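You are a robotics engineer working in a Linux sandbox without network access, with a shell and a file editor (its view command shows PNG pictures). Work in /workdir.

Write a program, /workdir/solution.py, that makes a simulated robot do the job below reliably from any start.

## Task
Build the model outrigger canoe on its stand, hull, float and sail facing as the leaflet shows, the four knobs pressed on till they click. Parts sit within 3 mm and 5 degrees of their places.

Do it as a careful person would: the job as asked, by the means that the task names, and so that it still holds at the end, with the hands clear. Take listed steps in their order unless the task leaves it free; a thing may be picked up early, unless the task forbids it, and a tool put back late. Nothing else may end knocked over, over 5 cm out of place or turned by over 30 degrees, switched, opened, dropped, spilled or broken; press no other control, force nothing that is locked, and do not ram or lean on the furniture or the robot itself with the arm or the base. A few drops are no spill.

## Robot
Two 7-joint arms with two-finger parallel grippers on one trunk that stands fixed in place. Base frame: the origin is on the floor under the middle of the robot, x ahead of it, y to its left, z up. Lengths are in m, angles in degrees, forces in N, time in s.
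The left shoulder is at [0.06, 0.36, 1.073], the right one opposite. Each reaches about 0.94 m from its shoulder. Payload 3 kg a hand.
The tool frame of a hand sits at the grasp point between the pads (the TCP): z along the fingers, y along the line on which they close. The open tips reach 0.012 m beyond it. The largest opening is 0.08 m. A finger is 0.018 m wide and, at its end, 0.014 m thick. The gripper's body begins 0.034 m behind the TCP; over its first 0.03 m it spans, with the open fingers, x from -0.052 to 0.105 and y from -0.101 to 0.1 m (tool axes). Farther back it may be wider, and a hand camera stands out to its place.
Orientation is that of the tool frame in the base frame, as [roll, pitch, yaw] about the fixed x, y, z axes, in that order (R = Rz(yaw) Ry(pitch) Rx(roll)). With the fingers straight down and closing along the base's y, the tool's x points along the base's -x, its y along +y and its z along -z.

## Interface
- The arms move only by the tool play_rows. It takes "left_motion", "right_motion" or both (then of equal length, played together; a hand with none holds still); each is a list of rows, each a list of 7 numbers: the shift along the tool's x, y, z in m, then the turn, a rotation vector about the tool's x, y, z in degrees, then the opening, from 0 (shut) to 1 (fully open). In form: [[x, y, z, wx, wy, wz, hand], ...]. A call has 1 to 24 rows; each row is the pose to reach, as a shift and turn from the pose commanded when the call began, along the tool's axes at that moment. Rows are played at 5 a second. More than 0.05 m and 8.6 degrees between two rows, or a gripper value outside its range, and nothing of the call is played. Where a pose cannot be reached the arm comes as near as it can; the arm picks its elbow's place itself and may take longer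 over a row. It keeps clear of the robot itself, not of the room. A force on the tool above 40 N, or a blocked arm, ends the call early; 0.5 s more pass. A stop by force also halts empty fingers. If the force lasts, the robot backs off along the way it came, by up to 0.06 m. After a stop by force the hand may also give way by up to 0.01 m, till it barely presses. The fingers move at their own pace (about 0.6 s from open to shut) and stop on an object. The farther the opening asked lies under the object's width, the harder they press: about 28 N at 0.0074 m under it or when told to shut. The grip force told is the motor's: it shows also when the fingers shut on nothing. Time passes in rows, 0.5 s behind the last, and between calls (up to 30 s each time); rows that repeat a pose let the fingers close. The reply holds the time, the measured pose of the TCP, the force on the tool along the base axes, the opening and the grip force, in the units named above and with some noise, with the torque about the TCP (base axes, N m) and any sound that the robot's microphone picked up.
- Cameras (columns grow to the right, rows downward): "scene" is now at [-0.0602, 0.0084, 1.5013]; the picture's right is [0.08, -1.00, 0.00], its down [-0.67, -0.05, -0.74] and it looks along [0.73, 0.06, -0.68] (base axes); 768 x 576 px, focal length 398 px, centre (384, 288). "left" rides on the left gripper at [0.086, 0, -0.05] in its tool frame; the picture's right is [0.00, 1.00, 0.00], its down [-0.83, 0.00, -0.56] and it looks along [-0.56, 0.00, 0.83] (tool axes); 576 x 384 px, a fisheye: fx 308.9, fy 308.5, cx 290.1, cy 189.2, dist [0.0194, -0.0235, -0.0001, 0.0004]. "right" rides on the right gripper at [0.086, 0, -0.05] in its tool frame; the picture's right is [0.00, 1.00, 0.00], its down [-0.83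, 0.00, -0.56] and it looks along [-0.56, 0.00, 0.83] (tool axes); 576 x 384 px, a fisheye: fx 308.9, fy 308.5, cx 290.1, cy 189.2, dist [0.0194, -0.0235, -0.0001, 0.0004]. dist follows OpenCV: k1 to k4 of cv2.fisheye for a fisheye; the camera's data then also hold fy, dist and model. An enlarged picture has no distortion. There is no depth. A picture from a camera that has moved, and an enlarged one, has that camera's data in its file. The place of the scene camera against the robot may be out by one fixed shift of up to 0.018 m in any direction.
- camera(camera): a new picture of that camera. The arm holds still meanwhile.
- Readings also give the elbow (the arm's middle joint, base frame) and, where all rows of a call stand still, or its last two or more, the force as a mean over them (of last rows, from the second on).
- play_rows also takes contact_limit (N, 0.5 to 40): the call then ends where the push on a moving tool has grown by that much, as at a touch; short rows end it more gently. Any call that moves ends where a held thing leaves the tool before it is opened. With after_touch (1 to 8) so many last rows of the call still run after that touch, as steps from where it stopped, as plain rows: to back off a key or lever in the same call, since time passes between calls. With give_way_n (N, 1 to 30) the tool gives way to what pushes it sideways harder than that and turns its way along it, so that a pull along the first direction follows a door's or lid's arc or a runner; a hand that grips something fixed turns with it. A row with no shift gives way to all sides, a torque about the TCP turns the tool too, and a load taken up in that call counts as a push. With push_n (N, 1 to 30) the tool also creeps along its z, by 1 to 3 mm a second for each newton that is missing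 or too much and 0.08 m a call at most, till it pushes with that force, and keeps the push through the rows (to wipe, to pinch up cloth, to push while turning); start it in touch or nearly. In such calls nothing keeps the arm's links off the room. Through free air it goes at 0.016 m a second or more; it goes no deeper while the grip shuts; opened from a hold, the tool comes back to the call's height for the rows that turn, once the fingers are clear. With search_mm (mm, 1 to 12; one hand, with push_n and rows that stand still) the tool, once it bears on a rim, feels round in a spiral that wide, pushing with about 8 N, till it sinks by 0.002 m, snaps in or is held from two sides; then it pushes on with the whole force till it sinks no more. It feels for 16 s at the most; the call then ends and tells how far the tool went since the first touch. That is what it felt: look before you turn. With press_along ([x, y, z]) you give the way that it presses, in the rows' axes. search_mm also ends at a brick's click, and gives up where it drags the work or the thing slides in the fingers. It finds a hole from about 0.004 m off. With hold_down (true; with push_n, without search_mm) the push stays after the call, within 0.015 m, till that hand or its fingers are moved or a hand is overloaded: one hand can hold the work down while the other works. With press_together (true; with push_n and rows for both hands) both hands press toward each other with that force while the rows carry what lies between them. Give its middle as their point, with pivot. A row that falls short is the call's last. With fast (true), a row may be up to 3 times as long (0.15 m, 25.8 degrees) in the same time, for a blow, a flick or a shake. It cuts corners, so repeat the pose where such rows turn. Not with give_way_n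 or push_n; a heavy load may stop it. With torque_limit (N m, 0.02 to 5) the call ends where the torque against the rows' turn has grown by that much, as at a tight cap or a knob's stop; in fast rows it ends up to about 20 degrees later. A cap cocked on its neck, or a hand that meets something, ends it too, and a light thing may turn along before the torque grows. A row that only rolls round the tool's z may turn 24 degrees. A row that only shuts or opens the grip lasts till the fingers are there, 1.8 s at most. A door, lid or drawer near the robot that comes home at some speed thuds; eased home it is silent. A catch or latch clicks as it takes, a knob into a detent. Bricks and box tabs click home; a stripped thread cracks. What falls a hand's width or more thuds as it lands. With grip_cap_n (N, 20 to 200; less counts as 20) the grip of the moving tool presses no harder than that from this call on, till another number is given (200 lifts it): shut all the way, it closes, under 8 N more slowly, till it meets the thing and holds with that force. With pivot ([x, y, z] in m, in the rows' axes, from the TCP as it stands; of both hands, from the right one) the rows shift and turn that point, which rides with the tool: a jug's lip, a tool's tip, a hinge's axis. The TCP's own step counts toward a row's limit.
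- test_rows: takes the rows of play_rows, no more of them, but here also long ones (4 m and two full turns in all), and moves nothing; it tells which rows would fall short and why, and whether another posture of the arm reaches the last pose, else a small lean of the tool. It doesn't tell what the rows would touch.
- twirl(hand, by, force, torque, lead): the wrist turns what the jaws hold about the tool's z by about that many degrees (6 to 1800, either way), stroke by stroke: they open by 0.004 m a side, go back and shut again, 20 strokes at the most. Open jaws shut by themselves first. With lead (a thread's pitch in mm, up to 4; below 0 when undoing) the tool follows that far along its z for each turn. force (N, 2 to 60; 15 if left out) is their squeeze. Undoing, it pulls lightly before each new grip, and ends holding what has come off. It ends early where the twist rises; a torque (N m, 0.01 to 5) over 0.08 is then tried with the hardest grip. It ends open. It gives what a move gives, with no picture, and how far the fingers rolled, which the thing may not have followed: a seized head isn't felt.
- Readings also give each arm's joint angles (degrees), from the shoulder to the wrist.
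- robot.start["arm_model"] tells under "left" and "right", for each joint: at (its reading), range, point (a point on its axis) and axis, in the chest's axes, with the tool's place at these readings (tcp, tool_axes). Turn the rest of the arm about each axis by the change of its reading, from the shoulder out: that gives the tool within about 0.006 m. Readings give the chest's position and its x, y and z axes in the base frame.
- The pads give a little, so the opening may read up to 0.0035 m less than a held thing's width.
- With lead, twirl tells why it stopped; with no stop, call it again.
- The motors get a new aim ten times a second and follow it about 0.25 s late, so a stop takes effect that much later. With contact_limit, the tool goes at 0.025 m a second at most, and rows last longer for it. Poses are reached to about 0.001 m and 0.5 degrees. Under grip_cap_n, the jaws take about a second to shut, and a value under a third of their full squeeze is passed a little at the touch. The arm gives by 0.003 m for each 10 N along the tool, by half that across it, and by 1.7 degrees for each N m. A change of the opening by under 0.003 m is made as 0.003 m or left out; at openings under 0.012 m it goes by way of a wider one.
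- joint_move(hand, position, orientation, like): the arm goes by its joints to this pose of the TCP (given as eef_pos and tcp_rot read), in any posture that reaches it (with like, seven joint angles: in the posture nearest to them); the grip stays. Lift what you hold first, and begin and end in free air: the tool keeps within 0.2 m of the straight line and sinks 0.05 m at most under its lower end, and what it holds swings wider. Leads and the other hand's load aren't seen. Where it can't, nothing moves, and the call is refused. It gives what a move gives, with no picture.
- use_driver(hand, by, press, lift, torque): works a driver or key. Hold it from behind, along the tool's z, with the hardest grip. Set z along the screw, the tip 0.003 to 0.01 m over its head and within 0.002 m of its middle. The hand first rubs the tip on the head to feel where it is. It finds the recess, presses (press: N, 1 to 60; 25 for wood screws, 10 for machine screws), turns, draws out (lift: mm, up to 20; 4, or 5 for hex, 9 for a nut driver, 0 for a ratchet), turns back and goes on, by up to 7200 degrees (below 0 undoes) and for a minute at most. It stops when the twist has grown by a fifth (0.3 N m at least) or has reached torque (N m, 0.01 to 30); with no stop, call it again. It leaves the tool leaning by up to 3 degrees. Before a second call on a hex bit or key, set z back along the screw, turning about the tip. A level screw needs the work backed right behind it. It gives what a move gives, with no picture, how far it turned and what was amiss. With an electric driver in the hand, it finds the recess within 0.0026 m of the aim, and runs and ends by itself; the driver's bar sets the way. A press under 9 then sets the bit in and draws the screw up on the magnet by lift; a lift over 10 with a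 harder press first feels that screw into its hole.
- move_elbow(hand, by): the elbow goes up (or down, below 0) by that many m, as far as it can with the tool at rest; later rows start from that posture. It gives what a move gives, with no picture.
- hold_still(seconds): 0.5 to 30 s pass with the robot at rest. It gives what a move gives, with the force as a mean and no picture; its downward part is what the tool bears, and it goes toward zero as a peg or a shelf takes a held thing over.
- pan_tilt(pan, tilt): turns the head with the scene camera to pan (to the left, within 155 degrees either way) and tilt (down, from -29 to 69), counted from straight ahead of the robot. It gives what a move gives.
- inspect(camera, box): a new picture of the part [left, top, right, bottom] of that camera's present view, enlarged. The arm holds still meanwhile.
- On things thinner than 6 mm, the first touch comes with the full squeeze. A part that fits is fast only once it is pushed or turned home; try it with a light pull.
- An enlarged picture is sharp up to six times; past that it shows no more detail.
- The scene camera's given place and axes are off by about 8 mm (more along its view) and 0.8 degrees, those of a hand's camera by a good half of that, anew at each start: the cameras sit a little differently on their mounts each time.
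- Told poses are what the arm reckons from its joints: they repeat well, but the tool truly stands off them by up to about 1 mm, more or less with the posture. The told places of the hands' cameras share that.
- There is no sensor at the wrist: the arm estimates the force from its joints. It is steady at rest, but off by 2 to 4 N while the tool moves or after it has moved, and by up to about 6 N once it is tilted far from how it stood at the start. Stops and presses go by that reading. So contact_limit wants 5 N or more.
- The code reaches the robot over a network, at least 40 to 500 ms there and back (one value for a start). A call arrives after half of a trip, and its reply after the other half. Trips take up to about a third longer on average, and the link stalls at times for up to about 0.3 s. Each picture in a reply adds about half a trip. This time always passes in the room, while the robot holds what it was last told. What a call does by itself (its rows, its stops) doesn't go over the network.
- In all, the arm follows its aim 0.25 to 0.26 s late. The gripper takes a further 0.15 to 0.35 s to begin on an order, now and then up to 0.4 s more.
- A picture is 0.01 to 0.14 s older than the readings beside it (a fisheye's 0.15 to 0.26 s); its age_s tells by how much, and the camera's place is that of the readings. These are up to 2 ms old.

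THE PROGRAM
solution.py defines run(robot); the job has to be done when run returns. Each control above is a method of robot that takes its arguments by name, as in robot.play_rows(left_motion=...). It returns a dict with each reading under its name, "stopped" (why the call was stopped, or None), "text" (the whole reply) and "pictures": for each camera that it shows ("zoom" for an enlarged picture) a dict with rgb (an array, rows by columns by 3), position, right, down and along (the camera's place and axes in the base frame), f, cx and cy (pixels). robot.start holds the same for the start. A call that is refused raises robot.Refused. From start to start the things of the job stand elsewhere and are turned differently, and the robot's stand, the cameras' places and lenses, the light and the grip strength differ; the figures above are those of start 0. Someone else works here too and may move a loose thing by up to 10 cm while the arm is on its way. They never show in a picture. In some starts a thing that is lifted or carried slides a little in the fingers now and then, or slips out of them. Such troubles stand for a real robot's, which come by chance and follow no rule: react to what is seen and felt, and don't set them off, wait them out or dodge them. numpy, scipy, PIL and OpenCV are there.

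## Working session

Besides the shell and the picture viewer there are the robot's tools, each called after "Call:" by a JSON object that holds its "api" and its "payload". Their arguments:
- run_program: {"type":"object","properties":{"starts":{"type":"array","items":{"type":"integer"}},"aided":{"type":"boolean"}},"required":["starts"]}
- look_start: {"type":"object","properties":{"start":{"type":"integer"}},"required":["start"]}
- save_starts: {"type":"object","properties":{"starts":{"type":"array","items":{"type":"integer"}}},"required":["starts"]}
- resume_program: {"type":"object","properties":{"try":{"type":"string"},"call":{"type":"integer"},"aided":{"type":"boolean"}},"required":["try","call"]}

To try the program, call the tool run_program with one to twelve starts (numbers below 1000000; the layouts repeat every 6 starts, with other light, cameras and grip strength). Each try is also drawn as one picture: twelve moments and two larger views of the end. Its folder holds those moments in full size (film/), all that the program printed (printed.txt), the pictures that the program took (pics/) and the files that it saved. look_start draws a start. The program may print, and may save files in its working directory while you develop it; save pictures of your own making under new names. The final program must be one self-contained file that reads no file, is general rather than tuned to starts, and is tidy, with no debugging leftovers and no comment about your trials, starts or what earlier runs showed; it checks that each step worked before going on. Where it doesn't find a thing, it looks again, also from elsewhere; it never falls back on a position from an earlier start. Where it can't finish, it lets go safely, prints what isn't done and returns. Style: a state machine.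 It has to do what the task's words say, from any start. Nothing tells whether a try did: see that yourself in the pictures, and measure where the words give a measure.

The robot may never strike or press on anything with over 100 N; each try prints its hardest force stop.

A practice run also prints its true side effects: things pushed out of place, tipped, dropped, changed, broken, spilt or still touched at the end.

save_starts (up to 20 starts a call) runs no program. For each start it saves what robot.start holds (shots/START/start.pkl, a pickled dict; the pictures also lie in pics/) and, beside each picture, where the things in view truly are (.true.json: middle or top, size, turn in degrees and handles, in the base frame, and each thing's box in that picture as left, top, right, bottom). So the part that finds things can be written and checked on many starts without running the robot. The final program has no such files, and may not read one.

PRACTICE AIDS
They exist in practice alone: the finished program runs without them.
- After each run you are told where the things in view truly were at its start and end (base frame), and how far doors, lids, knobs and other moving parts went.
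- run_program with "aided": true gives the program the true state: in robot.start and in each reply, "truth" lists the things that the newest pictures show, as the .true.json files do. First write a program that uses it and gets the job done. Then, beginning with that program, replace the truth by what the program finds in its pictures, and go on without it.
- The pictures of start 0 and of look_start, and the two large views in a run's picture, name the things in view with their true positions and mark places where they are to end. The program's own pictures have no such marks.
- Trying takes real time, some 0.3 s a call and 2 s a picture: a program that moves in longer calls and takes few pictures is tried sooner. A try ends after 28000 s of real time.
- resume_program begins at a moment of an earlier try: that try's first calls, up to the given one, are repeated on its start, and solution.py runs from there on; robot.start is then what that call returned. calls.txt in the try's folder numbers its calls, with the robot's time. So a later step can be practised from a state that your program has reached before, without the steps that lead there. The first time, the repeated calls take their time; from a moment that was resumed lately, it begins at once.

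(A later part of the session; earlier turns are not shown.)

```bash
cd /workdir; cat src/40_fit.py
```

```text
# ----------------------------------------------------- fitting shapes to edges

DIRECTIONS = 12

# A colour is a curve of (log red/green, log green/blue, width), counted from the tint of the table top.
COLOURS = dict(table=[(-0.16, -0.22, 0.06), (0.01, 0.01, 0.05)],
               grey=[(0.11, 0.07, 0.05), (0.25, 0.25, 0.08)],
               brown=[(0.22, 0.12, 0.06), (0.45, 0.3, 0.1), (0.65, 0.55, 0.14), (0.9, 1.1, 0.22)],
               tan=[(0.22, 0.28, 0.06), (0.4, 0.66, 0.09)],
               yellow=[(0.27, 0.55, 0.08), (0.36, 1.0, 0.11), (0.4, 2.5, 0.2)],
               red=[(0.4, 0.05, 0.06), (1.0, 0.17, 0.14), (2.0, 0.4, 0.3)],
               teal=[(-0.22, 0.1, 0.1), (-2.0, 0.1, 0.25)])


class View:
    """An undistorted picture and the pose of its camera (x right, y down, z along)."""

    def __init__(self, picture, pose, covers=(), balance=0j):
        self.rgb, self.f, self.pose, self.covers = picture['rgb'], picture['f'], pose, list(covers)
        self.balance = balance
        self.centre = np.array([picture['cx'], picture['cy']]) - 0.5
        self.size = np.array(self.rgb.shape[1::-1])
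        soft = np.sqrt(cv2.GaussianBlur(self.rgb.astype(np.float32), (0, 0), 0.9) + 4)
        self.features = soft @ np.array([[0.5, 1.2, 0.6], [0.5, -1.2, 0.6], [0.5, 0, -1.2]], np.float32)
        self._gradients = [cv2.Sobel(self.features, cv2.CV_32F, *axis) / 8 for axis in ((1, 0), (0, 1))]
        self.grain = 0.03 + 3 * np.median(np.linalg.norm(self._gradients[0][::4, ::4], axis=2))
        self._edges = {}

    def project(self, points):
        local = (points - self.pose[:3, 3]) @ self.pose[:3, :3]
        return self.centre + self.f * local[..., :2] / np.maximum(local[..., 2:], 1e-3)

    def scale(self, point):
        """Pixels per metre at this point."""
        return self.f / max((point - self.pose[:3, 3]) @ self.pose[:3, 2], 0.03)

    def onto_height(self, pixels, z):
        local = (np.atleast_2d(pixels) - self.centre) / self.f
        rays = np.c_[local, np.ones(len(local))] @ self.pose[:3, :3].T
        return self.pose[:3, 3] + rays * (z - self.pose[2, 3]) / np.minimum(rays[:, 2:], -1e-3)

    def inside(self, pixels, margin=3):
        return np.all((pixels > margin) & (pixels < self.size - 1 - margin), -1)

    def at(self, pixels):
        """Row and column of the nearest pixels."""
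        whole = np.clip(np.rint(pixels), 0, self.size - 1).astype(np.intp)
        return whole[..., 1], whole[..., 0]

    def hidden(self, points, scene, owner=None, solids=None):
        """Which points lie behind one of the (shape, pose) pairs; solids belong to the pair owner."""
        eye, none = self.pose[:3, 3], np.full(len(points), -1)
        hidden = np.zeros(len(points), bool)
        rays = unit(points - eye)
        for pair in scene + self.covers:
            shape, back = pair[0], inverse(pair[1])
            off_ray = np.linalg.norm(np.cross(rays, carry(pair[1], shape.middle) - eye), axis=1)
            index = np.flatnonzero((off_ray < shape.radius) & ~hidden)
            if len(index):
                own = solids if pair is owner else none
                hidden[index] = shape.hides(carry(back, eye), carry(back, points[index]), own[index])
        return hidden

    def silhouette(self, scene):
        mask = np.zeros(self.rgb.shape[:2], np.uint8)
        for shape, pose in scene:
            for corners, _, _ in shape.blocks:
                pixels = np.clip(self.project(carry(pose, corners)), -1e4, 1e4)
                cv2.fillConvexPoly(mask, cv2.convexHull(np.rint(pixels).astype(np.int32)), 1)
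        return mask

    def tints(self):
        """Each pixel's tint as a complex number; a red that is burnt out counts a little more."""
        red, green, blue = np.log(cv2.GaussianBlur(self.rgb.astype(np.float32), (0, 0), 0.7) + 6).transpose(2, 0, 1)
        burnt = np.clip((red - np.log(235)) * 1.5, 0, 1) * np.clip((green - blue) * 4, 0, 1)
        return (red - green + burnt) + 1j * (green - blue)

    def tint_at(self, points):
        """The middle tint of those points that the view shows."""
        pixels = self.project(points)
        tints = self.tints()[self.at(pixels[self.inside(pixels)])]
        return np.median(tints.real) + 1j * np.median(tints.imag)

    @cached_property
    def colours(self):
        """A mask for each colour."""
        tints, masks = self.tints() - np.complex64(self.balance), {}
        for name, curve in COLOURS.items():
            masks[name] = np.zeros(tints.shape, bool)
            for (x0, y0, width0), (x1, y1, width1) in zip(curve, curve[1:]):
                start, way = complex(x0, y0), complex(x1 - x0, y1 - y0)
                share = np.clip(((tints - start) / way).real, 0, 1)
                masks[name] |= np.abs(tints - start - share * way) < width0 + share * (width1 - width0)
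        return masks

    def edges(self, blur):
        """Per direction across an edge: how near each pixel is to such an edge (0 to 1)."""
        if 0 not in self._edges:
            gx, gy = self._gradients
            xx, xy, yy = (np.einsum('ijk,ijk->ij', a, b) for a, b in ((gx, gx), (gx, gy), (gy, gy)))
            power, across = xx + yy, np.arctan2(2 * xy, xx - yy) / 2
            grid = np.indices(power.shape, np.float32)[::-1].transpose(1, 2, 0)
            step = np.dstack([np.cos(across), np.sin(across)])
            sides = [cv2.remap(power, grid + side * step, None, cv2.INTER_LINEAR) for side in (-1, 1)]
            clear = (power >= np.maximum(*sides)) * power / (power + np.float32(2 * self.grain) ** 2)
            self._edges[0] = [clear * np.cos(across - np.float32(i * np.pi / DIRECTIONS)) ** 16
                              for i in range(DIRECTIONS)]
        if blur not in self._edges:
            self._edges[blur] = np.stack([np.tanh(cv2.GaussianBlur(layer, (0, 0), blur) * np.float32(3 * blur))
                                          for layer in self._edges[0]])
        return self._edges[blur]


class Outline:
    """Points on those edges of one shape that a view shows."""

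    def __init__(self, view, shape, pose, scene, spacing=5):
        self.view, self.pose = view, pose
        lines = shape.lines
        eye = carry(inverse(pose), view.pose[:3, 3])
        toward = unit(eye - (lines[:, 0:3] + lines[:, 3:6]) / 2)
        left, right = (np.sum(lines[:, i:i + 3] * toward, 1) for i in (6, 9))
        shown = (left * right < 0) | ((lines[:, 12] > 0) & (np.maximum(left, right) > 0.1))
        ends = view.project(carry(pose, lines[:, :6].reshape(-1, 2, 3)))
        length = np.linalg.norm(ends[:, 1] - ends[:, 0], axis=1)
        counts = np.where(shown & (length > 0.7) & (length < 6000), np.maximum(1, length // spacing), 0).astype(int)
        line = np.repeat(np.arange(len(lines)), counts)
        share = (np.arange(len(line)) - np.repeat(np.cumsum(counts) - counts, counts) + 0.5) / counts[line]
        local = lines[line, 0:3] + share[:, None] * (lines[line, 3:6] - lines[line, 0:3])
        points = carry(pose, local)
        keep = view.inside(view.project(points))
        own = (shape, pose)
        keep[keep] = ~view.hidden(points[keep], scene + [own], own, lines[line[keep], 13])
        self.line, self.share, self.local, self.points = line[keep], share[keep], local[keep], points[keep]
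        self.weight = np.minimum(1, length / np.maximum(counts, 1) / spacing)[self.line]
        self.pixels = view.project(self.points)
        self.along = unit(ends[self.line, 1] - ends[self.line, 0])
        self.normal = self.along[:, ::-1] * [1, -1]

    def __len__(self):
        return len(self.line)

    def scores(self, pixels, blur):
        """How well each set of pixels, taken for these points, lies on edges of the right direction."""
        angle = np.arctan2(self.normal[:, 1], self.normal[:, 0])
        direction = np.rint(angle / np.pi * DIRECTIONS).astype(int) % DIRECTIONS
        return self.view.edges(blur)[(direction, *self.view.at(pixels))] @ self.weight / (self.weight.sum() + 1e-9)

    def peaks(self, reach):
        """Per point and step across its edge: the offset of a contrast peak there, and how clear it is."""
        steps = np.arange(-reach - 2, reach + 2.25, 0.5)
        across = self.pixels[:, None] + steps[None, :, None] * self.normal[:, None]
        profile = 0
        for slide in (-2, 0, 2):
            grid = (across + slide * (self.along * self.weight[:, None])[:, None]).astype(np.float32)
            profile = profile + cv2.remap(self.view.features, grid, None, cv2.INTER_LINEAR,
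                                          borderMode=cv2.BORDER_REPLICATE)
        contrast = np.linalg.norm(profile[:, 4:] - profile[:, :-4], axis=2) / 6
        before, here, after = contrast[:, :-2], contrast[:, 1:-1], contrast[:, 2:]
        peak = (here > before) & (here >= after)
        fine = 0.25 * (after - before) / np.maximum(2 * here - before - after, 1e-6)
        return steps[3:-3] + np.clip(fine, -0.25, 0.25), peak * here ** 2 / (here ** 2 + self.view.grain ** 2)

    def slopes(self):
        """How a nudge of the pose moves each point across its edge, in pixels."""
        view = self.view
        local = (self.points - view.pose[:3, 3]) @ view.pose[:3, :3]
        depth = local[:, 2:]
        by_shift = np.c_[self.normal, -np.sum(self.normal * local[:, :2], 1, keepdims=True) / depth]
        by_shift = (view.f * by_shift / depth) @ view.pose[:3, :3].T
        return np.c_[by_shift, np.cross(self.points - self.pose[:3, 3], by_shift)]


@dataclass
class Fit:
    """Quality is the share of the outline that lies on edges; proof is that share of the points that fix the pose."""
    pose: np.ndarray
    quality: float = 0.0
    proof: float = 0.0
    points: float = 0.0
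    colour: float = 0.0
    surprise: float = 0.0

    @property
    def merit(self):
        return 0.6 * self.quality + 0.4 * self.proof + 0.3 * self.colour - 0.002 * self.surprise


def spread_of(mm, degrees, axes=np.eye(3), lever=np.zeros(3)):
    """Covariance of a nudge, from deviations along and about the axes; the turn's centre lies at -lever."""
    mix = np.kron(np.eye(2), axes)
    mix[:3, 3:] = np.cross(axes.T, lever).T
    return mix @ np.diag(np.r_[np.ones(3) * mm * MM, np.ones(3) * degrees * DEG] ** 2) @ mix.T


def sift(view, shape, pose, spread, scene, count=3):
    """The few most promising poses within the spread, by ever finer random trials."""
    outline = Outline(view, shape, pose, scene, 4)
    if len(outline) > 250:
        outline = Outline(view, shape, pose, scene, len(outline) / 50)
    if len(outline) < 6:
        return [pose]
    random, root = np.random.default_rng(0), np.linalg.cholesky(spread + 1e-14 * np.eye(6))
    stride = np.percentile(np.linalg.norm(outline.slopes() @ root, axis=1), 80)
    arms, kept = outline.points - pose[:3, 3], np.zeros((1, 6))
    for share, trials in ((1.2, 4000), (0.3, 250), (0.1, 120)):
        draws = (kept[:, None] + share * random.normal(size=(len(kept), trials, 6))).reshape(-1, 6)
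        draws = np.r_[kept, draws]
        steps = draws @ root.T
        turned = arms @ Rotation.from_rotvec(steps[:, 3:]).as_matrix().transpose(0, 2, 1)
        blur = float(np.clip(2 ** np.rint(np.log2(share * stride / 5 + 1e-3)), 1, 8))
        scores = outline.scores(view.project(turned + (pose[:3, 3] + steps[:, :3])[:, None]), blur)
        scores = scores - 0.002 * np.sum(draws ** 2, 1)
        moves, best = steps @ outline.slopes().T, []
        while len(best) < (8 if share > 0.1 else count) and scores.max() > -1:
            best.append(scores.argmax())
            scores[np.abs(moves - moves[best[-1]]).mean(1) < 1.5 * blur] = -1
        kept = draws[best]
    return [nudged(pose, step) for step in kept @ root.T]


def refine(sightings, pose, expected, spread, scene):
    """Least squares on the edges that (view, shape) pairs show of one pose, which is expected within the spread."""
    known = np.linalg.inv(spread)
    for widths in ((3.0, 2.5, 2.0, 1.6), (1.6, 1.3, 1.0, 1.0)):
        outlines = [Outline(view, shape, pose, scene) for view, shape in sightings]
        outlines = [outline for outline in outlines if len(outline)]
        if sum(map(len, outlines)) < 6:
            return Fit(expected)
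        offsets, clear = (np.concatenate(part) for part in zip(*(outline.peaks(9) for outline in outlines)))
        slopes = np.concatenate([outline.slopes() for outline in outlines])
        weight = np.concatenate([outline.weight for outline in outlines])
        company = np.concatenate([np.bincount(outline.line)[outline.line] for outline in outlines])
        rounding = 0.12 * MM * np.linalg.norm(slopes[:, :3], axis=1)
        noise = 0.5 + (company + 3) * rounding ** 2
        off, step = difference(pose, expected), np.zeros(6)
        for width in widths:
            misses = (offsets - (slopes @ step)[:, None]) / np.hypot(width, 1.5 * rounding)[:, None]
            pull = clear * np.exp(-0.5 * misses ** 2)
            total = pull.sum(1)
            trust = weight * total / (total + 0.15) / noise
            target = np.sum(pull * offsets, 1) / (total + 1e-9)
            step = np.linalg.solve(slopes.T @ (slopes * trust[:, None]) + known, slopes.T @ (trust * target) - known @ off)
        pose = nudged(pose, step)
    weighted = slopes * (weight / noise)[:, None]
    leverage = np.sum(slopes @ np.linalg.inv(slopes.T @ weighted + known) * weighted, 1)
    off, match = difference(pose, expected), pull.max(1)
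    return Fit(pose, match @ weight / weight.sum(), match @ leverage / leverage.sum(), weight.sum(), 0, off @ known @ off)


def locate(view, shape, expected, spread, scene):
    """The best fit of a shape that is expected at a pose, within the spread."""
    fits = [refine([(view, shape)], pose, expected, spread, scene)
            for pose in [expected] + sift(view, shape, expected, spread, scene)]
    for fit in fits:
        fit.colour = colour_match(view, shape, fit.pose, scene)
    return max(fits, key=lambda fit: fit.merit)


def colour_votes(view, colour, blind):
    """Per pixel: for (1) or against (below 0) a thing of this colour; a pixel that is blind has no say."""
    votes = np.where(view.colours[colour], 1, np.where(view.colours['table'], -1, -0.3)).astype(np.float32)
    votes[blind] = votes[[0, -1]] = votes[:, [0, -1]] = 0
    return votes


def colour_match(view, shape, pose, scene):
    """The mean vote on those parts of the shape that are in sight; less where few of them are."""
    votes = []
    for colour, points in shape.paint:
        points = carry(pose, points)
        pixels = view.project(points)
        seen = view.inside(pixels) & ~view.hidden(points, scene)
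        votes += list(colour_votes(view, colour, [])[view.at(pixels[seen])])
    return float(np.sum(votes)) / max(len(votes), 35)


def spot(view, shape, rests, scene, allowed, count=3):
    """Rough poses for a shape that rests somewhere in the view. Its rests are poses at x = y = 0."""
    blind = cv2.dilate(view.silhouette(scene + view.covers), np.ones((3, 3))) > 0
    votes = [colour_votes(view, colour, blind) for colour, _ in shape.paint]
    seeds = np.argwhere(votes[0] > 0)[:, ::-1]
    if len(seeds) < 12:
        return []
    random, rests, body = np.random.default_rng(0), np.array(rests), shape.paint[0][1]

    def posed(rest, place):
        poses = rests[rest]
        poses[:, :3] = Rotation.from_rotvec(place[:, 2:] * UP).as_matrix() @ poses[:, :3]
        poses[:, :2, 3] += place[:, :2]
        return poses

    trials = 8000 + 3000 * len(rests)
    rest, place = random.integers(len(rests), size=trials), random.uniform(-np.pi, np.pi, (trials, 1)) * UP
    poses = posed(rest, place)
    points = np.einsum('nij,nj->ni', poses[:, :3, :3], random.choice(body, trials)) + poses[:, :3, 3]
    place[:, :2] = (view.onto_height(random.choice(seeds, trials), points[:, 2:]) - points)[:, :2]
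    for share in (0.12, 0.06, 0.03, 0):
        poses = posed(rest, place)
        usable = allowed(poses)
        rest, place, poses = rest[usable], place[usable], poses[usable]
        scores, best = np.zeros(len(poses)), []
        for (_, points), vote in zip(shape.paint, votes):
            pixels = view.project(points @ poses[:, :3, :3].transpose(0, 2, 1) + poses[:, None, :3, 3])
            scores += vote[view.at(pixels)].sum(1)
        marks = (body[:8] @ poses[:, :3, :3].transpose(0, 2, 1) + poses[:, None, :3, 3]).reshape(-1, 24)
        while len(best) < (24 if share else count) and scores.max(initial=0) > 0:
            best.append(scores.argmax())
            scores[np.abs(marks - marks[best[-1]]).mean(1) < 0.08 * shape.radius] = 0
        if not share or not best:
            return list(poses[best])
        shake = random.normal(size=(len(best), 100, 3)) * [shape.radius, shape.radius, 2] * share
        shake[:, 0] = 0
        rest, place = np.repeat(rest[best], 100), (place[best, None] + shake).reshape(-1, 3)
```

```bash
cd /workdir; cat src/50_arms.py src/60_room.py
```

```text
# ---------------------------------------------------------------- the arms

FINGERS_DOWN = np.diag([-1.0, 1.0, -1.0])
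FULL_OPENING = 0.08


class Trouble(Exception):
    """Something didn't go as planned; the state machine decides what follows."""


class Bumped(Trouble):
    pass


class Dropped(Trouble):
    pass


class Lost(Trouble):
    pass


def tool_pose(position, yaw=0.0, tilt=0.0):
    """Fingers down. At yaw 0 the camera is on the robot's side and looks ahead; a tilt lifts the camera."""
    return frame(position, turn('z', yaw) @ FINGERS_DOWN @ turn('y', tilt))


def heading(poses):
    """The turn of a tool about the vertical, in radians."""
    upright = poses[..., :3, :3] @ FINGERS_DOWN
    return np.arctan2(upright[..., 1, 0] - upright[..., 0, 1], upright[..., 0, 0] + upright[..., 1, 1])


class Arm:
    """Kinematics of one arm, for many postures at once."""

    def __init__(self, start, side):
        model, chest = start['arm_model'][side], frame(start['chest position'], np.array(start['chest axes']).T)
        self.home, self.limits = np.radians(model['at']), np.radians(model['range'])
        self.limits[3, 0] = max(self.limits[3, 0], 28 * DEG)
        self.points, self.axes = carry(chest, model['point']), unit(np.array(model['axis']) @ chest[:3, :3].T)
        self.tool = chest @ frame(model['tcp'], Rotation.from_matrix(np.array(model['tool_axes']).T).as_matrix())

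    def forward(self, joints):
        """Tool poses, and a point on each joint's axis with its direction."""
        poses, points, axes = np.tile(np.eye(4), (len(joints), 1, 1)), [], []
        for point, axis, angles in zip(self.points, self.axes, (joints - self.home).T):
            points.append(poses[:, :3, :3] @ point + poses[:, :3, 3])
            axes.append(poses[:, :3, :3] @ axis)
            poses[:, :3, :3] = poses[:, :3, :3] @ Rotation.from_rotvec(np.outer(angles, axis)).as_matrix()
            poses[:, :3, 3] = points[-1] - poses[:, :3, :3] @ point
        return poses @ self.tool, np.stack(points, 1), np.stack(axes, 1)

    def bearing(self, poses):
        reach = poses[..., :2, 3] - self.points[0, :2]
        return np.arctan2(reach[..., 1], reach[..., 0])

    def twist(self, poses):
        """The turn of the tool against the arm's plane, within the range of the last joint."""
        offset = heading(self.tool) - self.bearing(self.tool)
        middle = offset + np.sign(self.axes[6, 2]) * (self.limits[6].mean() - self.home[6])
        return middle + (heading(poses) - self.bearing(poses) - middle + np.pi) % (2 * np.pi) - np.pi

    def solve(self, poses):
        """Joint angles with the elbow up, and whether they reach the poses with room to spare."""
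        joints = np.tile([0, 0.3, 0, 1.7, 0, self.home[5], 0.0], (len(poses), 1))
        joints[:, 0] = self.bearing(poses) * np.sign(self.axes[0, 2])
        joints[:, 6] = self.home[6] + np.sign(self.axes[6, 2]) * (self.twist(poses) - self.twist(self.tool))
        for _ in range(25):
            reached, points, axes = self.forward(joints)
            error = np.c_[poses[:, :3, 3] - reached[:, :3, 3],
                          0.3 * rotvec(poses[:, :3, :3] @ reached[:, :3, :3].transpose(0, 2, 1))]
            slopes = np.concatenate([np.cross(axes, reached[:, None, :3, 3] - points), 0.3 * axes], 2)
            slopes[:, 2] = 0
            step = slopes @ np.linalg.solve(slopes.transpose(0, 2, 1) @ slopes + 1e-4 * np.eye(6), error[..., None])
            step = step[..., 0] / np.maximum(1, np.abs(step).max(1) / 0.4)
            joints = np.clip(joints + step, self.limits[:, 0] + 4 * DEG, self.limits[:, 1] - 4 * DEG)
        return joints, np.linalg.norm(error, axis=1) < 0.3 * MM

    def balls(self, joints):
        """Centres of balls that stand for the forearm and the wrist."""
        tools, points, axes = self.forward(joints)
        elbow, wrist = points[:, 3], points[:, 5]
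        balls = [elbow + share * (wrist - elbow) for share in (0.2, 0.4, 0.6, 0.8)]
        balls += [wrist + side * 0.06 * axes[:, 5] for side in (-1, 0, 1)]
        return np.stack(balls + [tools[:, :3, 3] - back * tools[:, :3, 2] for back in (0.16, 0.23)], 1)

    def line(self, start, end, stride=0.03):
        """Poses on the straight way to the end, turning the way round that the wrist allows."""
        yaws = [self.twist(pose) + self.bearing(pose) for pose in (start, end)]
        leans = [frame(pose[:3, 3], turn('z', -yaw / DEG) @ pose[:3, :3]) for pose, yaw in zip((start, end), yaws)]
        distance, angle = apart(*leans)
        count = int(max(distance / stride, (angle + abs(yaws[1] - yaws[0]) / DEG) / 7.5)) + 1
        poses = []
        for share in np.arange(1, count + 1) / count:
            lean = between(*leans, share)
            poses.append(frame(lean[:3, 3], turn('z', np.interp(share, (0, 1), yaws) / DEG) @ lean[:3, :3]))
        return poses


class Hand:
    """One arm with its gripper and camera."""

    def __init__(self, robot, side, readings):
        self.robot, self.side, self.readings = robot, side, readings
        self.arm, self.mount = Arm(robot.start, side), CAMERA_MOUNT
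        self.lens, self.balance = robot.start['pictures'][side], 0j
        self.opening, self.load = min(self.width, FULL_OPENING), None

    @property
    def pose(self):
        rotation = Rotation.from_euler('xyz', self.readings[self.side + '_tcp_rot'], degrees=True)
        return frame(self.readings[self.side + '_eef_pos'], rotation.as_matrix())

    @property
    def width(self):
        return self.readings[self.side + '_grip_width']

    @property
    def joints(self):
        return np.radians(self.readings[self.side + '_joint angles'])

    @property
    def force(self):
        return np.array(self.readings[self.side + '_ft_force'])

    def call(self, name, **arguments):
        try:
            reply = getattr(self.robot, name)(**arguments)
        except self.robot.Refused as refusal:
            raise Trouble(f'{name} was refused: {refusal}')
        self.readings.update(reply)
        if self.load:
            self.load.thing.pose = self.pose @ self.load.in_tool
            if self.width < self.load.width - 5 * MM:
                raise Dropped(f'the {self.load.thing.kind} left the {self.side} hand')
        return reply

    def play(self, poses, **options):
        """One call of rows through the poses; it returns the reply."""
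        back = inverse(self.pose)
        rows = [[*map(float, difference(back @ pose, np.eye(4)) * [1, 1, 1, 1 / DEG, 1 / DEG, 1 / DEG]),
                 float(self.opening / FULL_OPENING)] for pose in poses]
        return self.call('play_rows', **{self.side + '_motion': rows}, **options)

    def move(self, *waypoints, stride=0.03, roomy=False):
        """Go through the waypoints in free air."""
        poses = [self.pose]
        for waypoint in waypoints:
            if not np.allclose(waypoint, poses[-1]):
                poses += self.arm.line(poses[-1], waypoint, stride)
        count = int(min(0.25 / stride, 20))
        for first in range(1, len(poses), count):
            rows = poses[first:first + count]
            lead_in = self.arm.line(self.pose, rows[0], stride + 2 * MM)[:-1][:2]
            stopped = self.play(lead_in + rows)['stopped']
            if stopped or apart(self.pose, rows[-1])[0] > 0.012:
                raise Bumped(f'the {self.side} arm was stopped: {stopped or "it fell short"}')
            if roomy and abs(self.joints[2]) > 15 * DEG:
                self.straighten()

    def straighten(self):
        """Long moves let the elbow stray sideways, toward the wall; this puts it back on top."""
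        joints, reached = self.arm.solve(self.pose[None])
        if reached[0]:
            self.call('joint_move', hand=self.side, position=list(self.readings[self.side + '_eef_pos']),
                      orientation=list(self.readings[self.side + '_tcp_rot']), like=np.degrees(joints[0]).tolist())

    def sink(self, drop):
        """Go straight down by small rows; it returns by how much the tool falls short."""
        target = raised(self.pose, -drop)
        if self.play(self.arm.line(self.pose, target, 2 * MM))['stopped']:
            raise Bumped(f'the {self.side} hand met something hard')
        return self.pose[2, 3] - target[2, 3]

    def hop(self, shift):
        """Shift by a little hop, for the arm is most exact at the end of a move straight down."""
        target = shifted(self.pose, shift)
        self.play([raised(target, rise * MM) for rise in (4, 6, 6, 4, 2, 0)])

    def press(self, limit):
        """Press down by steps till a click is heard or the force has reached the limit, then ease off.

        The arm bows outward under load, so each step also steers the fingertips back over the spot.
        """
        spot, rest, pushed, clicked = self.pose[:2, 3], self.force[2], np.zeros(3), False
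        while not clicked and self.force[2] - min(rest, 0) < limit and pushed[2] > -0.035:
            step = np.r_[0.8 * (spot - self.pose[:2, 3]), -2 * MM]
            reply = self.play([shifted(self.pose, step)])
            pushed += step
            clicked = any(sound in reply['text'] for sound in ('snap', 'click'))
            if reply['stopped']:
                return clicked
        self.play([shifted(self.pose, -pushed * share) for share in (0.2, 0.4, 0.6, 0.8, 1)])
        return clicked

    def grip(self, opening):
        self.opening = float(np.clip(opening, 0, FULL_OPENING))
        self.play([self.pose] * 2)

    def look(self, points, margin=0.08, detail=3):
        """An enlarged picture of the hand's camera that takes in the points, with at most so many pixels a mm."""
        local = carry(inverse(self.pose @ self.mount), points)
        slopes = np.clip(local[:, :2] / np.maximum(local[:, 2:], 0.01), (-1.0, -1.3), (1.0, 0.75))
        middle = np.clip((slopes.min(0) + slopes.max(0)) / 2, -0.6, 0.6)
        half = max(np.abs(slopes - middle).max() + margin, 0.16)
        ends = middle + [[-half, 0], [half, 0]]
        radius = np.linalg.norm(ends, axis=1, keepdims=True) + 1e-9
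        (left, v0), (right, v1) = self.lens['f'] * ends * np.arctan(radius) / radius + (self.lens['cx'], self.lens['cy'])
        rows, columns = self.lens['rgb'].shape[:2]
        row = np.clip((v0 + v1) / 2, 10, rows - 10)
        box = [max(left, 0), row - 10, min(right, columns), row + 10]
        picture = self.call('inspect', camera=self.side, box=[int(round(edge)) for edge in box])['pictures']['zoom']
        shrink = min(1, detail / MM * max(np.median(local[:, 2]), 0.08) / picture['f'])
        size = np.rint(np.array(picture['rgb'].shape[1::-1]) * shrink).astype(int)
        picture = dict({key: picture[key] * size[0] / picture['rgb'].shape[1] for key in ('f', 'cx', 'cy')},
                       rgb=cv2.resize(picture['rgb'], tuple(size), interpolation=cv2.INTER_AREA))
        return View(picture, self.pose @ self.mount, [(gripper_cover(self.width), self.pose)], self.balance)

    def calibrate(self):
        """Find how the camera sits on its mount, from the edges of the fingers at two openings."""
        sightings, spread = [], spread_of(4, 0.35, lever=-CAMERA_MOUNT[:3, 3])
        for opening in (FULL_OPENING, 0.02):
            self.grip(opening)
            shape = finger_edges(self.width)
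            view = self.look(carry(self.pose, shape.lines[:, :3]), margin=0.15, detail=20)
            view.pose, view.covers = CAMERA_MOUNT, []
            sightings.append((view, shape))
        fits = [refine(sightings, locate(*sighting, np.eye(4), spread, []).pose, np.eye(4), spread, [])
                for sighting in sightings]
        fit = max(fits, key=lambda fit: fit.quality)
        if fit.quality < 0.65:
            raise Trouble(f'the {self.side} camera does not show the fingers clearly')
        self.mount = inverse(fit.pose) @ CAMERA_MOUNT


# -------------------------------------------- the leaflet, the room and plans

@dataclass(eq=False)
class Step:
    """A part's place on its base, and how far it slides into that place."""
    name: str
    kind: str
    base: str
    place: tuple
    depth: float

    @property
    def joint(self):
        """The point of the part that has to meet its place first."""
        return np.array([-26 * MM * (self.kind == 'cover'), 0, 0])

    def goal(self, bases, twist=0.0):
        x, y, z, yaw = self.place
        pose = bases[self.base] @ flat(x * MM, y * MM, z * MM, yaw)
        if self.kind == 'boom':
            near, far = (carry(bases[kind], np.array([x, 0, z]) * MM) for kind in ('float', 'hull'))
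            along = unit(far - near)
            across = unit(np.cross(pose[:3, 2], along))
            pose = frame((near + far) / 2, np.c_[along, across, np.cross(along, across)])
        return pose @ flat(0, 0, 0, twist)


ENDS = (('bow', 1), ('stern', -1))
STEPS = [Step('hull', 'hull', 'stand', (0, HULL_Y, PLATE, 0), 6.5 * MM),
         Step('float', 'float', 'stand', (0, FLOAT_Y, PLATE, 0), 6.5 * MM),
         *(Step(f'{end} cover', 'cover', 'hull', (side * (PEG_X + 26), 0, DECK, 90 - 90 * side), 11 * MM)
           for end, side in ENDS),
         *(Step(f'{end} seat', 'seat', 'hull', (side * SEAT_X, 0, DECK - 10.5, 0), 10.5 * MM) for end, side in ENDS),
         *(Step(f'{end} boom', 'boom', 'hull', (side * PIN_X, -48, DECK, 90), 18 * MM) for end, side in ENDS),
         *(Step(f'{end} knob of the {base}', 'knob', base, (side * PIN_X, 0, DECK + 10, 0), 8 * MM)
           for base in ('hull', 'float') for end, side in ENDS),
         Step('sail', 'sail', 'hull', (STEP_X, 0, DECK - 25, 0), 25 * MM)]
KIT = dict(stand=1, hull=1, leaflet=1, holder=1, sail=1, float=1, cover=2, seat=2, boom=2, knob=4)
TWISTS = dict(seat=(0, 180), boom=(0, 180), knob=range(0, 360, 30))

# Where the tool point goes in a part's frame (mm), the tool's yaw there, the width it grips and how poor that is.
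GRIPS = dict(
    stand=[((0, FLOAT_Y, 29.3), yaw, 33, 0) for yaw in (0, 180)],
    hull=[((x, 0, 38), yaw, 48, abs(x) / 10) for x in (0, -15, 15) for yaw in (0, 180)],
    float=[((x, 0, 24), yaw, 24, abs(x) / 30) for x in (0, -15, 15, 28, -78, -88) for yaw in (0, 180)],
    cover=[((40, 0, 34), 0, 8, 0), ((40, 0, 34), 180, 8, 4), ((-39, 0, 13.5), 0, 41, 3), ((-39, 0, 13.5), 180, 41, 3)],
    seat=[((0, 0, 24), yaw, 48, 0) for yaw in (0, 180)] + [((0, 0, 20), yaw, 22, 2) for yaw in (90, 270)],
    boom=[((x, 0, 13.5), yaw, 14, abs(x) / 25) for x in range(-60, 61, 12) for yaw in (0, 180)],
    knob=[((0, 0, 13.5), yaw, 16, 0) for yaw in range(0, 360, 30)],
    sail=[((0, 0, 216), yaw, 12, 0) for yaw in range(0, 360, 30)])
TILTS = (0, 8, -8, 16, -16, 24, -24, 32, 40)


def spare_to_grip(kind):
    return (20 if kind == 'sail' else 12) * MM


def spare_to_release(kind):
    return (20 if kind == 'sail' else 7) * MM


def grip_in_part(point, yaw, tilt):
    """A tilted tool keeps the fingertips' lowest corner as high as an upright one does."""
    pose = tool_pose(np.array(point) * MM, yaw, tilt)
    rise = 12 * (np.cos(tilt * DEG) - 1) + 9 * abs(np.sin(tilt * DEG))
    return shifted(pose, np.r_[-6 * pose[:2, 2], rise] * MM)


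def gripper_boxes(opening):
    """Rows of (low corner, high corner, room to leave) in the tool frame."""
    gap = opening / MM / 2
    boxes = [(-25, -102, -46, 25, 102, -34, 3), (-32, -102, -100, 32, 102, -45, 3), (-53, -19, -90, -25, 19, -43, 3),
             (68, -17, -80, 106, 17, -39, 3), (25, -17, -100, 70, 17, -52, 3), (-48, -48, -160, 48, 48, -100, 5)]
    for side in (-1, 1):
        for x, near, far, low, high, room in ((9, 0, 14.5, -6, 12, 0.7), (10.5, 8, 22, -15, -6, 1), (12, 3, 27, -34, -15, 2)):
            y = sorted((side * (gap + near), side * (gap + far)))
            boxes.append((-x, y[0], low, x, y[1], high, room))
    return np.array(boxes) * MM


@dataclass(eq=False)
class Thing:
    kind: str
    pose: np.ndarray
    step: Step = None

    @property
    def shape(self):
        return SHAPES[self.kind]

    @property
    def middle(self):
        return carry(self.pose, self.shape.middle)

    @property
    def corners(self):
        return carry(self.pose, self.shape.corners)

    @property
    def cloud(self):
        return carry(self.pose, self.shape.cloud)


def cloud_of(things):
    return np.concatenate([np.zeros((0, 3))] + [thing.cloud for thing in things])


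def canoe(stand, steps):
    """The stand at this pose with what these steps build on it."""
    bases = dict(stand=stand)
    for step in STEPS[:2]:
        bases[step.kind] = step.goal(bases)
    return [Thing('stand', stand)] + [Thing(step.kind, step.goal(bases), step) for step in steps]


@dataclass
class Load:
    thing: Thing
    in_tool: np.ndarray
    width: float


@dataclass
class Plan:
    """Which hand takes a thing how, and which of the offered goals it serves."""
    hand: Hand
    grip: np.ndarray
    width: float
    goal: int
    cost: float
    choice: tuple


class Room:
    """The table with the things on it, and the room that they leave for the arms."""

    def __init__(self):
        self.things = []
        self.height, self.front, self.right, self.left = 0.74, None, -np.inf, None

    def all(self, kind):
        return [thing for thing in self.things if thing.kind == kind]

    def the(self, kind):
        if not self.all(kind):
            raise Lost(f'the {kind} is not in sight')
        return self.all(kind)[0]

    def others(self, *things):
        return [thing for thing in self.things if thing not in things]

    def built(self):
        return [thing for thing in self.things if thing.step or thing.kind == 'stand']

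    def loose(self):
        """The parts that are still to be fitted."""
        return [thing for thing in self.others(*self.built()) if thing.kind in GRIPS]

    def scene(self, *but):
        return [(thing.shape, thing.pose) for thing in self.others(*but)]

    def shift(self, thing, pose):
        """Give a thing a new pose; what is built on it goes along."""
        change = pose @ inverse(thing.pose)
        for other in self.others(thing):
            if other.step and (other.step.base == thing.kind or thing.kind == 'stand'):
                other.pose = change @ other.pose
        thing.pose = pose

    def room_for(self, poses, boxes, points):
        """Per pose: the distance of these boxes from the table, the wall and the points, less the room to leave."""
        corners = np.stack([boxes[:, index] for index in itertools.product((0, 3), (1, 4), (2, 5))], 1)
        rooms = []
        for pose in poses:
            placed = carry(pose, corners)
            low, high = placed.min((0, 1)) - 0.02, placed.max((0, 1)) + 0.02
            local = carry(inverse(pose), points[np.all((points > low) & (points < high), 1)])[:, None]
            gaps = np.maximum(np.maximum(boxes[:, :3] - local, local - boxes[:, 3:6]), 0)
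            distance = np.minimum(np.sqrt(np.einsum('pbi,pbi->pb', gaps, gaps).min(0, initial=0.02 ** 2)),
                                  np.minimum(placed[..., 2].min(1) - self.height, low[1] - self.right))
            rooms.append(distance - boxes[:, 6])
        return np.array(rooms)

    def arm_fits(self, hand, poses, points):
        joints, reached = hand.arm.solve(np.array(poses))
        tall = points[points[:, 2] > self.height + 0.06]
        if not reached.all() or not len(tall):
            return reached.all()
        return cKDTree(tall).query(hand.arm.balls(joints), distance_upper_bound=0.1)[0].min() > 0.068

    def approach(self, hand, pose, opening, points, height):
        """What it costs to come straight down on this pose; None where the arm can't."""
        poses = [raised(pose, rise) for rise in np.linspace(0, height, 4)]
        room = self.room_for(poses, gripper_boxes(opening), points)
        if room.min() < 0 or not self.arm_fits(hand, poses, points):
            return None
        return 2 * max(0, 1 - room[:, :6].min() / (8 * MM))

    def plan(self, hands, thing, goals, depth=0.0, around=None, around_goal=None, keep=None):
        """The best way to take a thing to one of the goals (None: just to take it); keep is a plan to prefer."""
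        around = self.others(thing) if around is None else around
        here, there = cloud_of(around + [thing]), cloud_of(around if around_goal is None else around_goal)
        grips = [(grip_in_part(point, yaw, tilt), width * MM, cost + abs(tilt) / 10)
                 for point, yaw, width, cost in GRIPS[thing.kind] for tilt in TILTS]
        options, tools = [], np.array([grip[0] for grip in grips])
        for hand in hands:
            picks, can_pick = hand.arm.solve(thing.pose @ tools)
            usable = np.flatnonzero(can_pick)
            for number, goal in enumerate(goals if len(usable) else []):
                places, can_place = hand.arm.solve((thing.pose if goal is None else goal) @ tools[usable])
                strain = (np.abs(picks[usable, 6]) + np.abs(places[:, 6])) / 4 + (places[:, 3] < 45 * DEG)
                for index, extra in zip(usable[can_place], strain[can_place]):
                    kept = keep is not None and keep.choice == (hand.side, index, number)
                    options.append((grips[index][2] + extra - 20 * kept, hand, index, number))
        best, taking = None, {}
        for cost, hand, index, number in sorted(options, key=lambda option: option[0]):
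            if best and cost >= best.cost:
                break
            grip, width, _ = grips[index]
            if (hand, index) not in taking:
                opening = width + spare_to_grip(thing.kind)
                taking[hand, index] = self.approach(hand, thing.pose @ grip, opening, here, 0.045)
            extras = [taking[hand, index]]
            if extras[0] is not None and goals[number] is not None:
                opening = width + spare_to_release(thing.kind)
                extras.append(self.approach(hand, goals[number] @ grip, opening, there, depth + 0.03))
            if None not in extras and (best is None or cost + sum(extras) < best.cost):
                best = Plan(hand, grip, width, number, cost + sum(extras), (hand.side, index, number))
        return best

    def free_places(self, thing, around):
        """Upright poses for a thing on the bare table: roomy, within easy reach and near by; the best first."""
        points = cloud_of(around)
        low, tall = (cKDTree(np.r_[points[points[:, 2] > self.height + z, :2], [(9, 9)]]) for z in (-1, 0.045))
        grid = itertools.product(np.arange(self.front + 0.05, 0.8, 0.025),
                                 np.arange(self.right + 0.14, self.left - 0.1, 0.025), range(0, 360, 45))
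        poses = np.array([flat(x, y, self.height, yaw) for x, y, yaw in grid])
        outline = thing.shape.cloud[::max(1, len(thing.shape.cloud) // 60)]
        marks = (outline @ poses[:, :3, :3].transpose(0, 2, 1) + poses[:, None, :3, 3])[..., :2]
        gap, headroom = (tree.query(marks, distance_upper_bound=cap)[0].min(1).clip(0, cap)
                         for tree, cap in ((low, 0.045), (tall, 0.11)))
        scores = gap + 0.3 * headroom - 0.1 * np.linalg.norm(poses[:, :2, 3] - thing.pose[:2, 3], axis=1)
        scores -= 0.1 * np.abs(poses[:, 0, 3] - 0.66) + 0.005 * np.abs(poses[:, 0, 0] * poses[:, 1, 0])
        usable = np.flatnonzero((gap > 0.015) & (marks[..., 0].min(1) > self.front + 0.02))
        return list(poses[usable[np.argsort(-scores[usable])]])

    def route(self, hand, target):
        """Waypoints to the target: up, across where there is room, and down."""
        load, boxes = hand.load, gripper_boxes(max(hand.width, hand.opening))
        points = cloud_of(self.others(load and load.thing))

        def free(way, margin):
            poses = way[:1] + [pose for a, b in zip(way, way[1:]) for pose in hand.arm.line(a, b, 0.02)]
            if self.room_for(poses, boxes, points).min() < margin:
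                return False
            if load and margin > 0:
                box = np.r_[load.thing.shape.low, load.thing.shape.high, 0][None]
                if self.room_for(np.array(poses) @ load.in_tool, box, points).min() < margin:
                    return False
            return self.arm_fits(hand, poses[1:], points)

        def exits(end):
            ways = []
            for rise in (0, 0.02, 0.05, 0.09, 0.14, 0.2, 0.27):
                top = raised(end, rise)
                if rise and not free([raised(end, 0.01), top], -2 * MM):
                    break
                backs = [shifted(top, (-pull, 0, pull / 2)) for pull in (0.08, 0.2) if top[0, 3] - pull > 0.4]
                ways += [way for way in [[top, top]] + [[top, back] for back in backs] if free(way, 0.008)]
            return ways

        def cost(way):
            places = np.array([pose[:3, 3] for pose in [hand.pose] + way])
            low = np.maximum(0, self.height + 0.14 - places[2:4, 2]).sum()
            return np.linalg.norm(np.diff(places, axis=0), axis=1).sum() + 15 * low * apart(way[1], way[2])[0]

        ways = [out + back[::-1] + [target] for out, back in itertools.product(exits(hand.pose), exits(target))]
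        for margin in (0.015, 0.008):
            for way in sorted(ways, key=cost):
                if free(way[1:3], margin):
                    return way
        raise Trouble(f'there is no free way for the {hand.side} hand')
```

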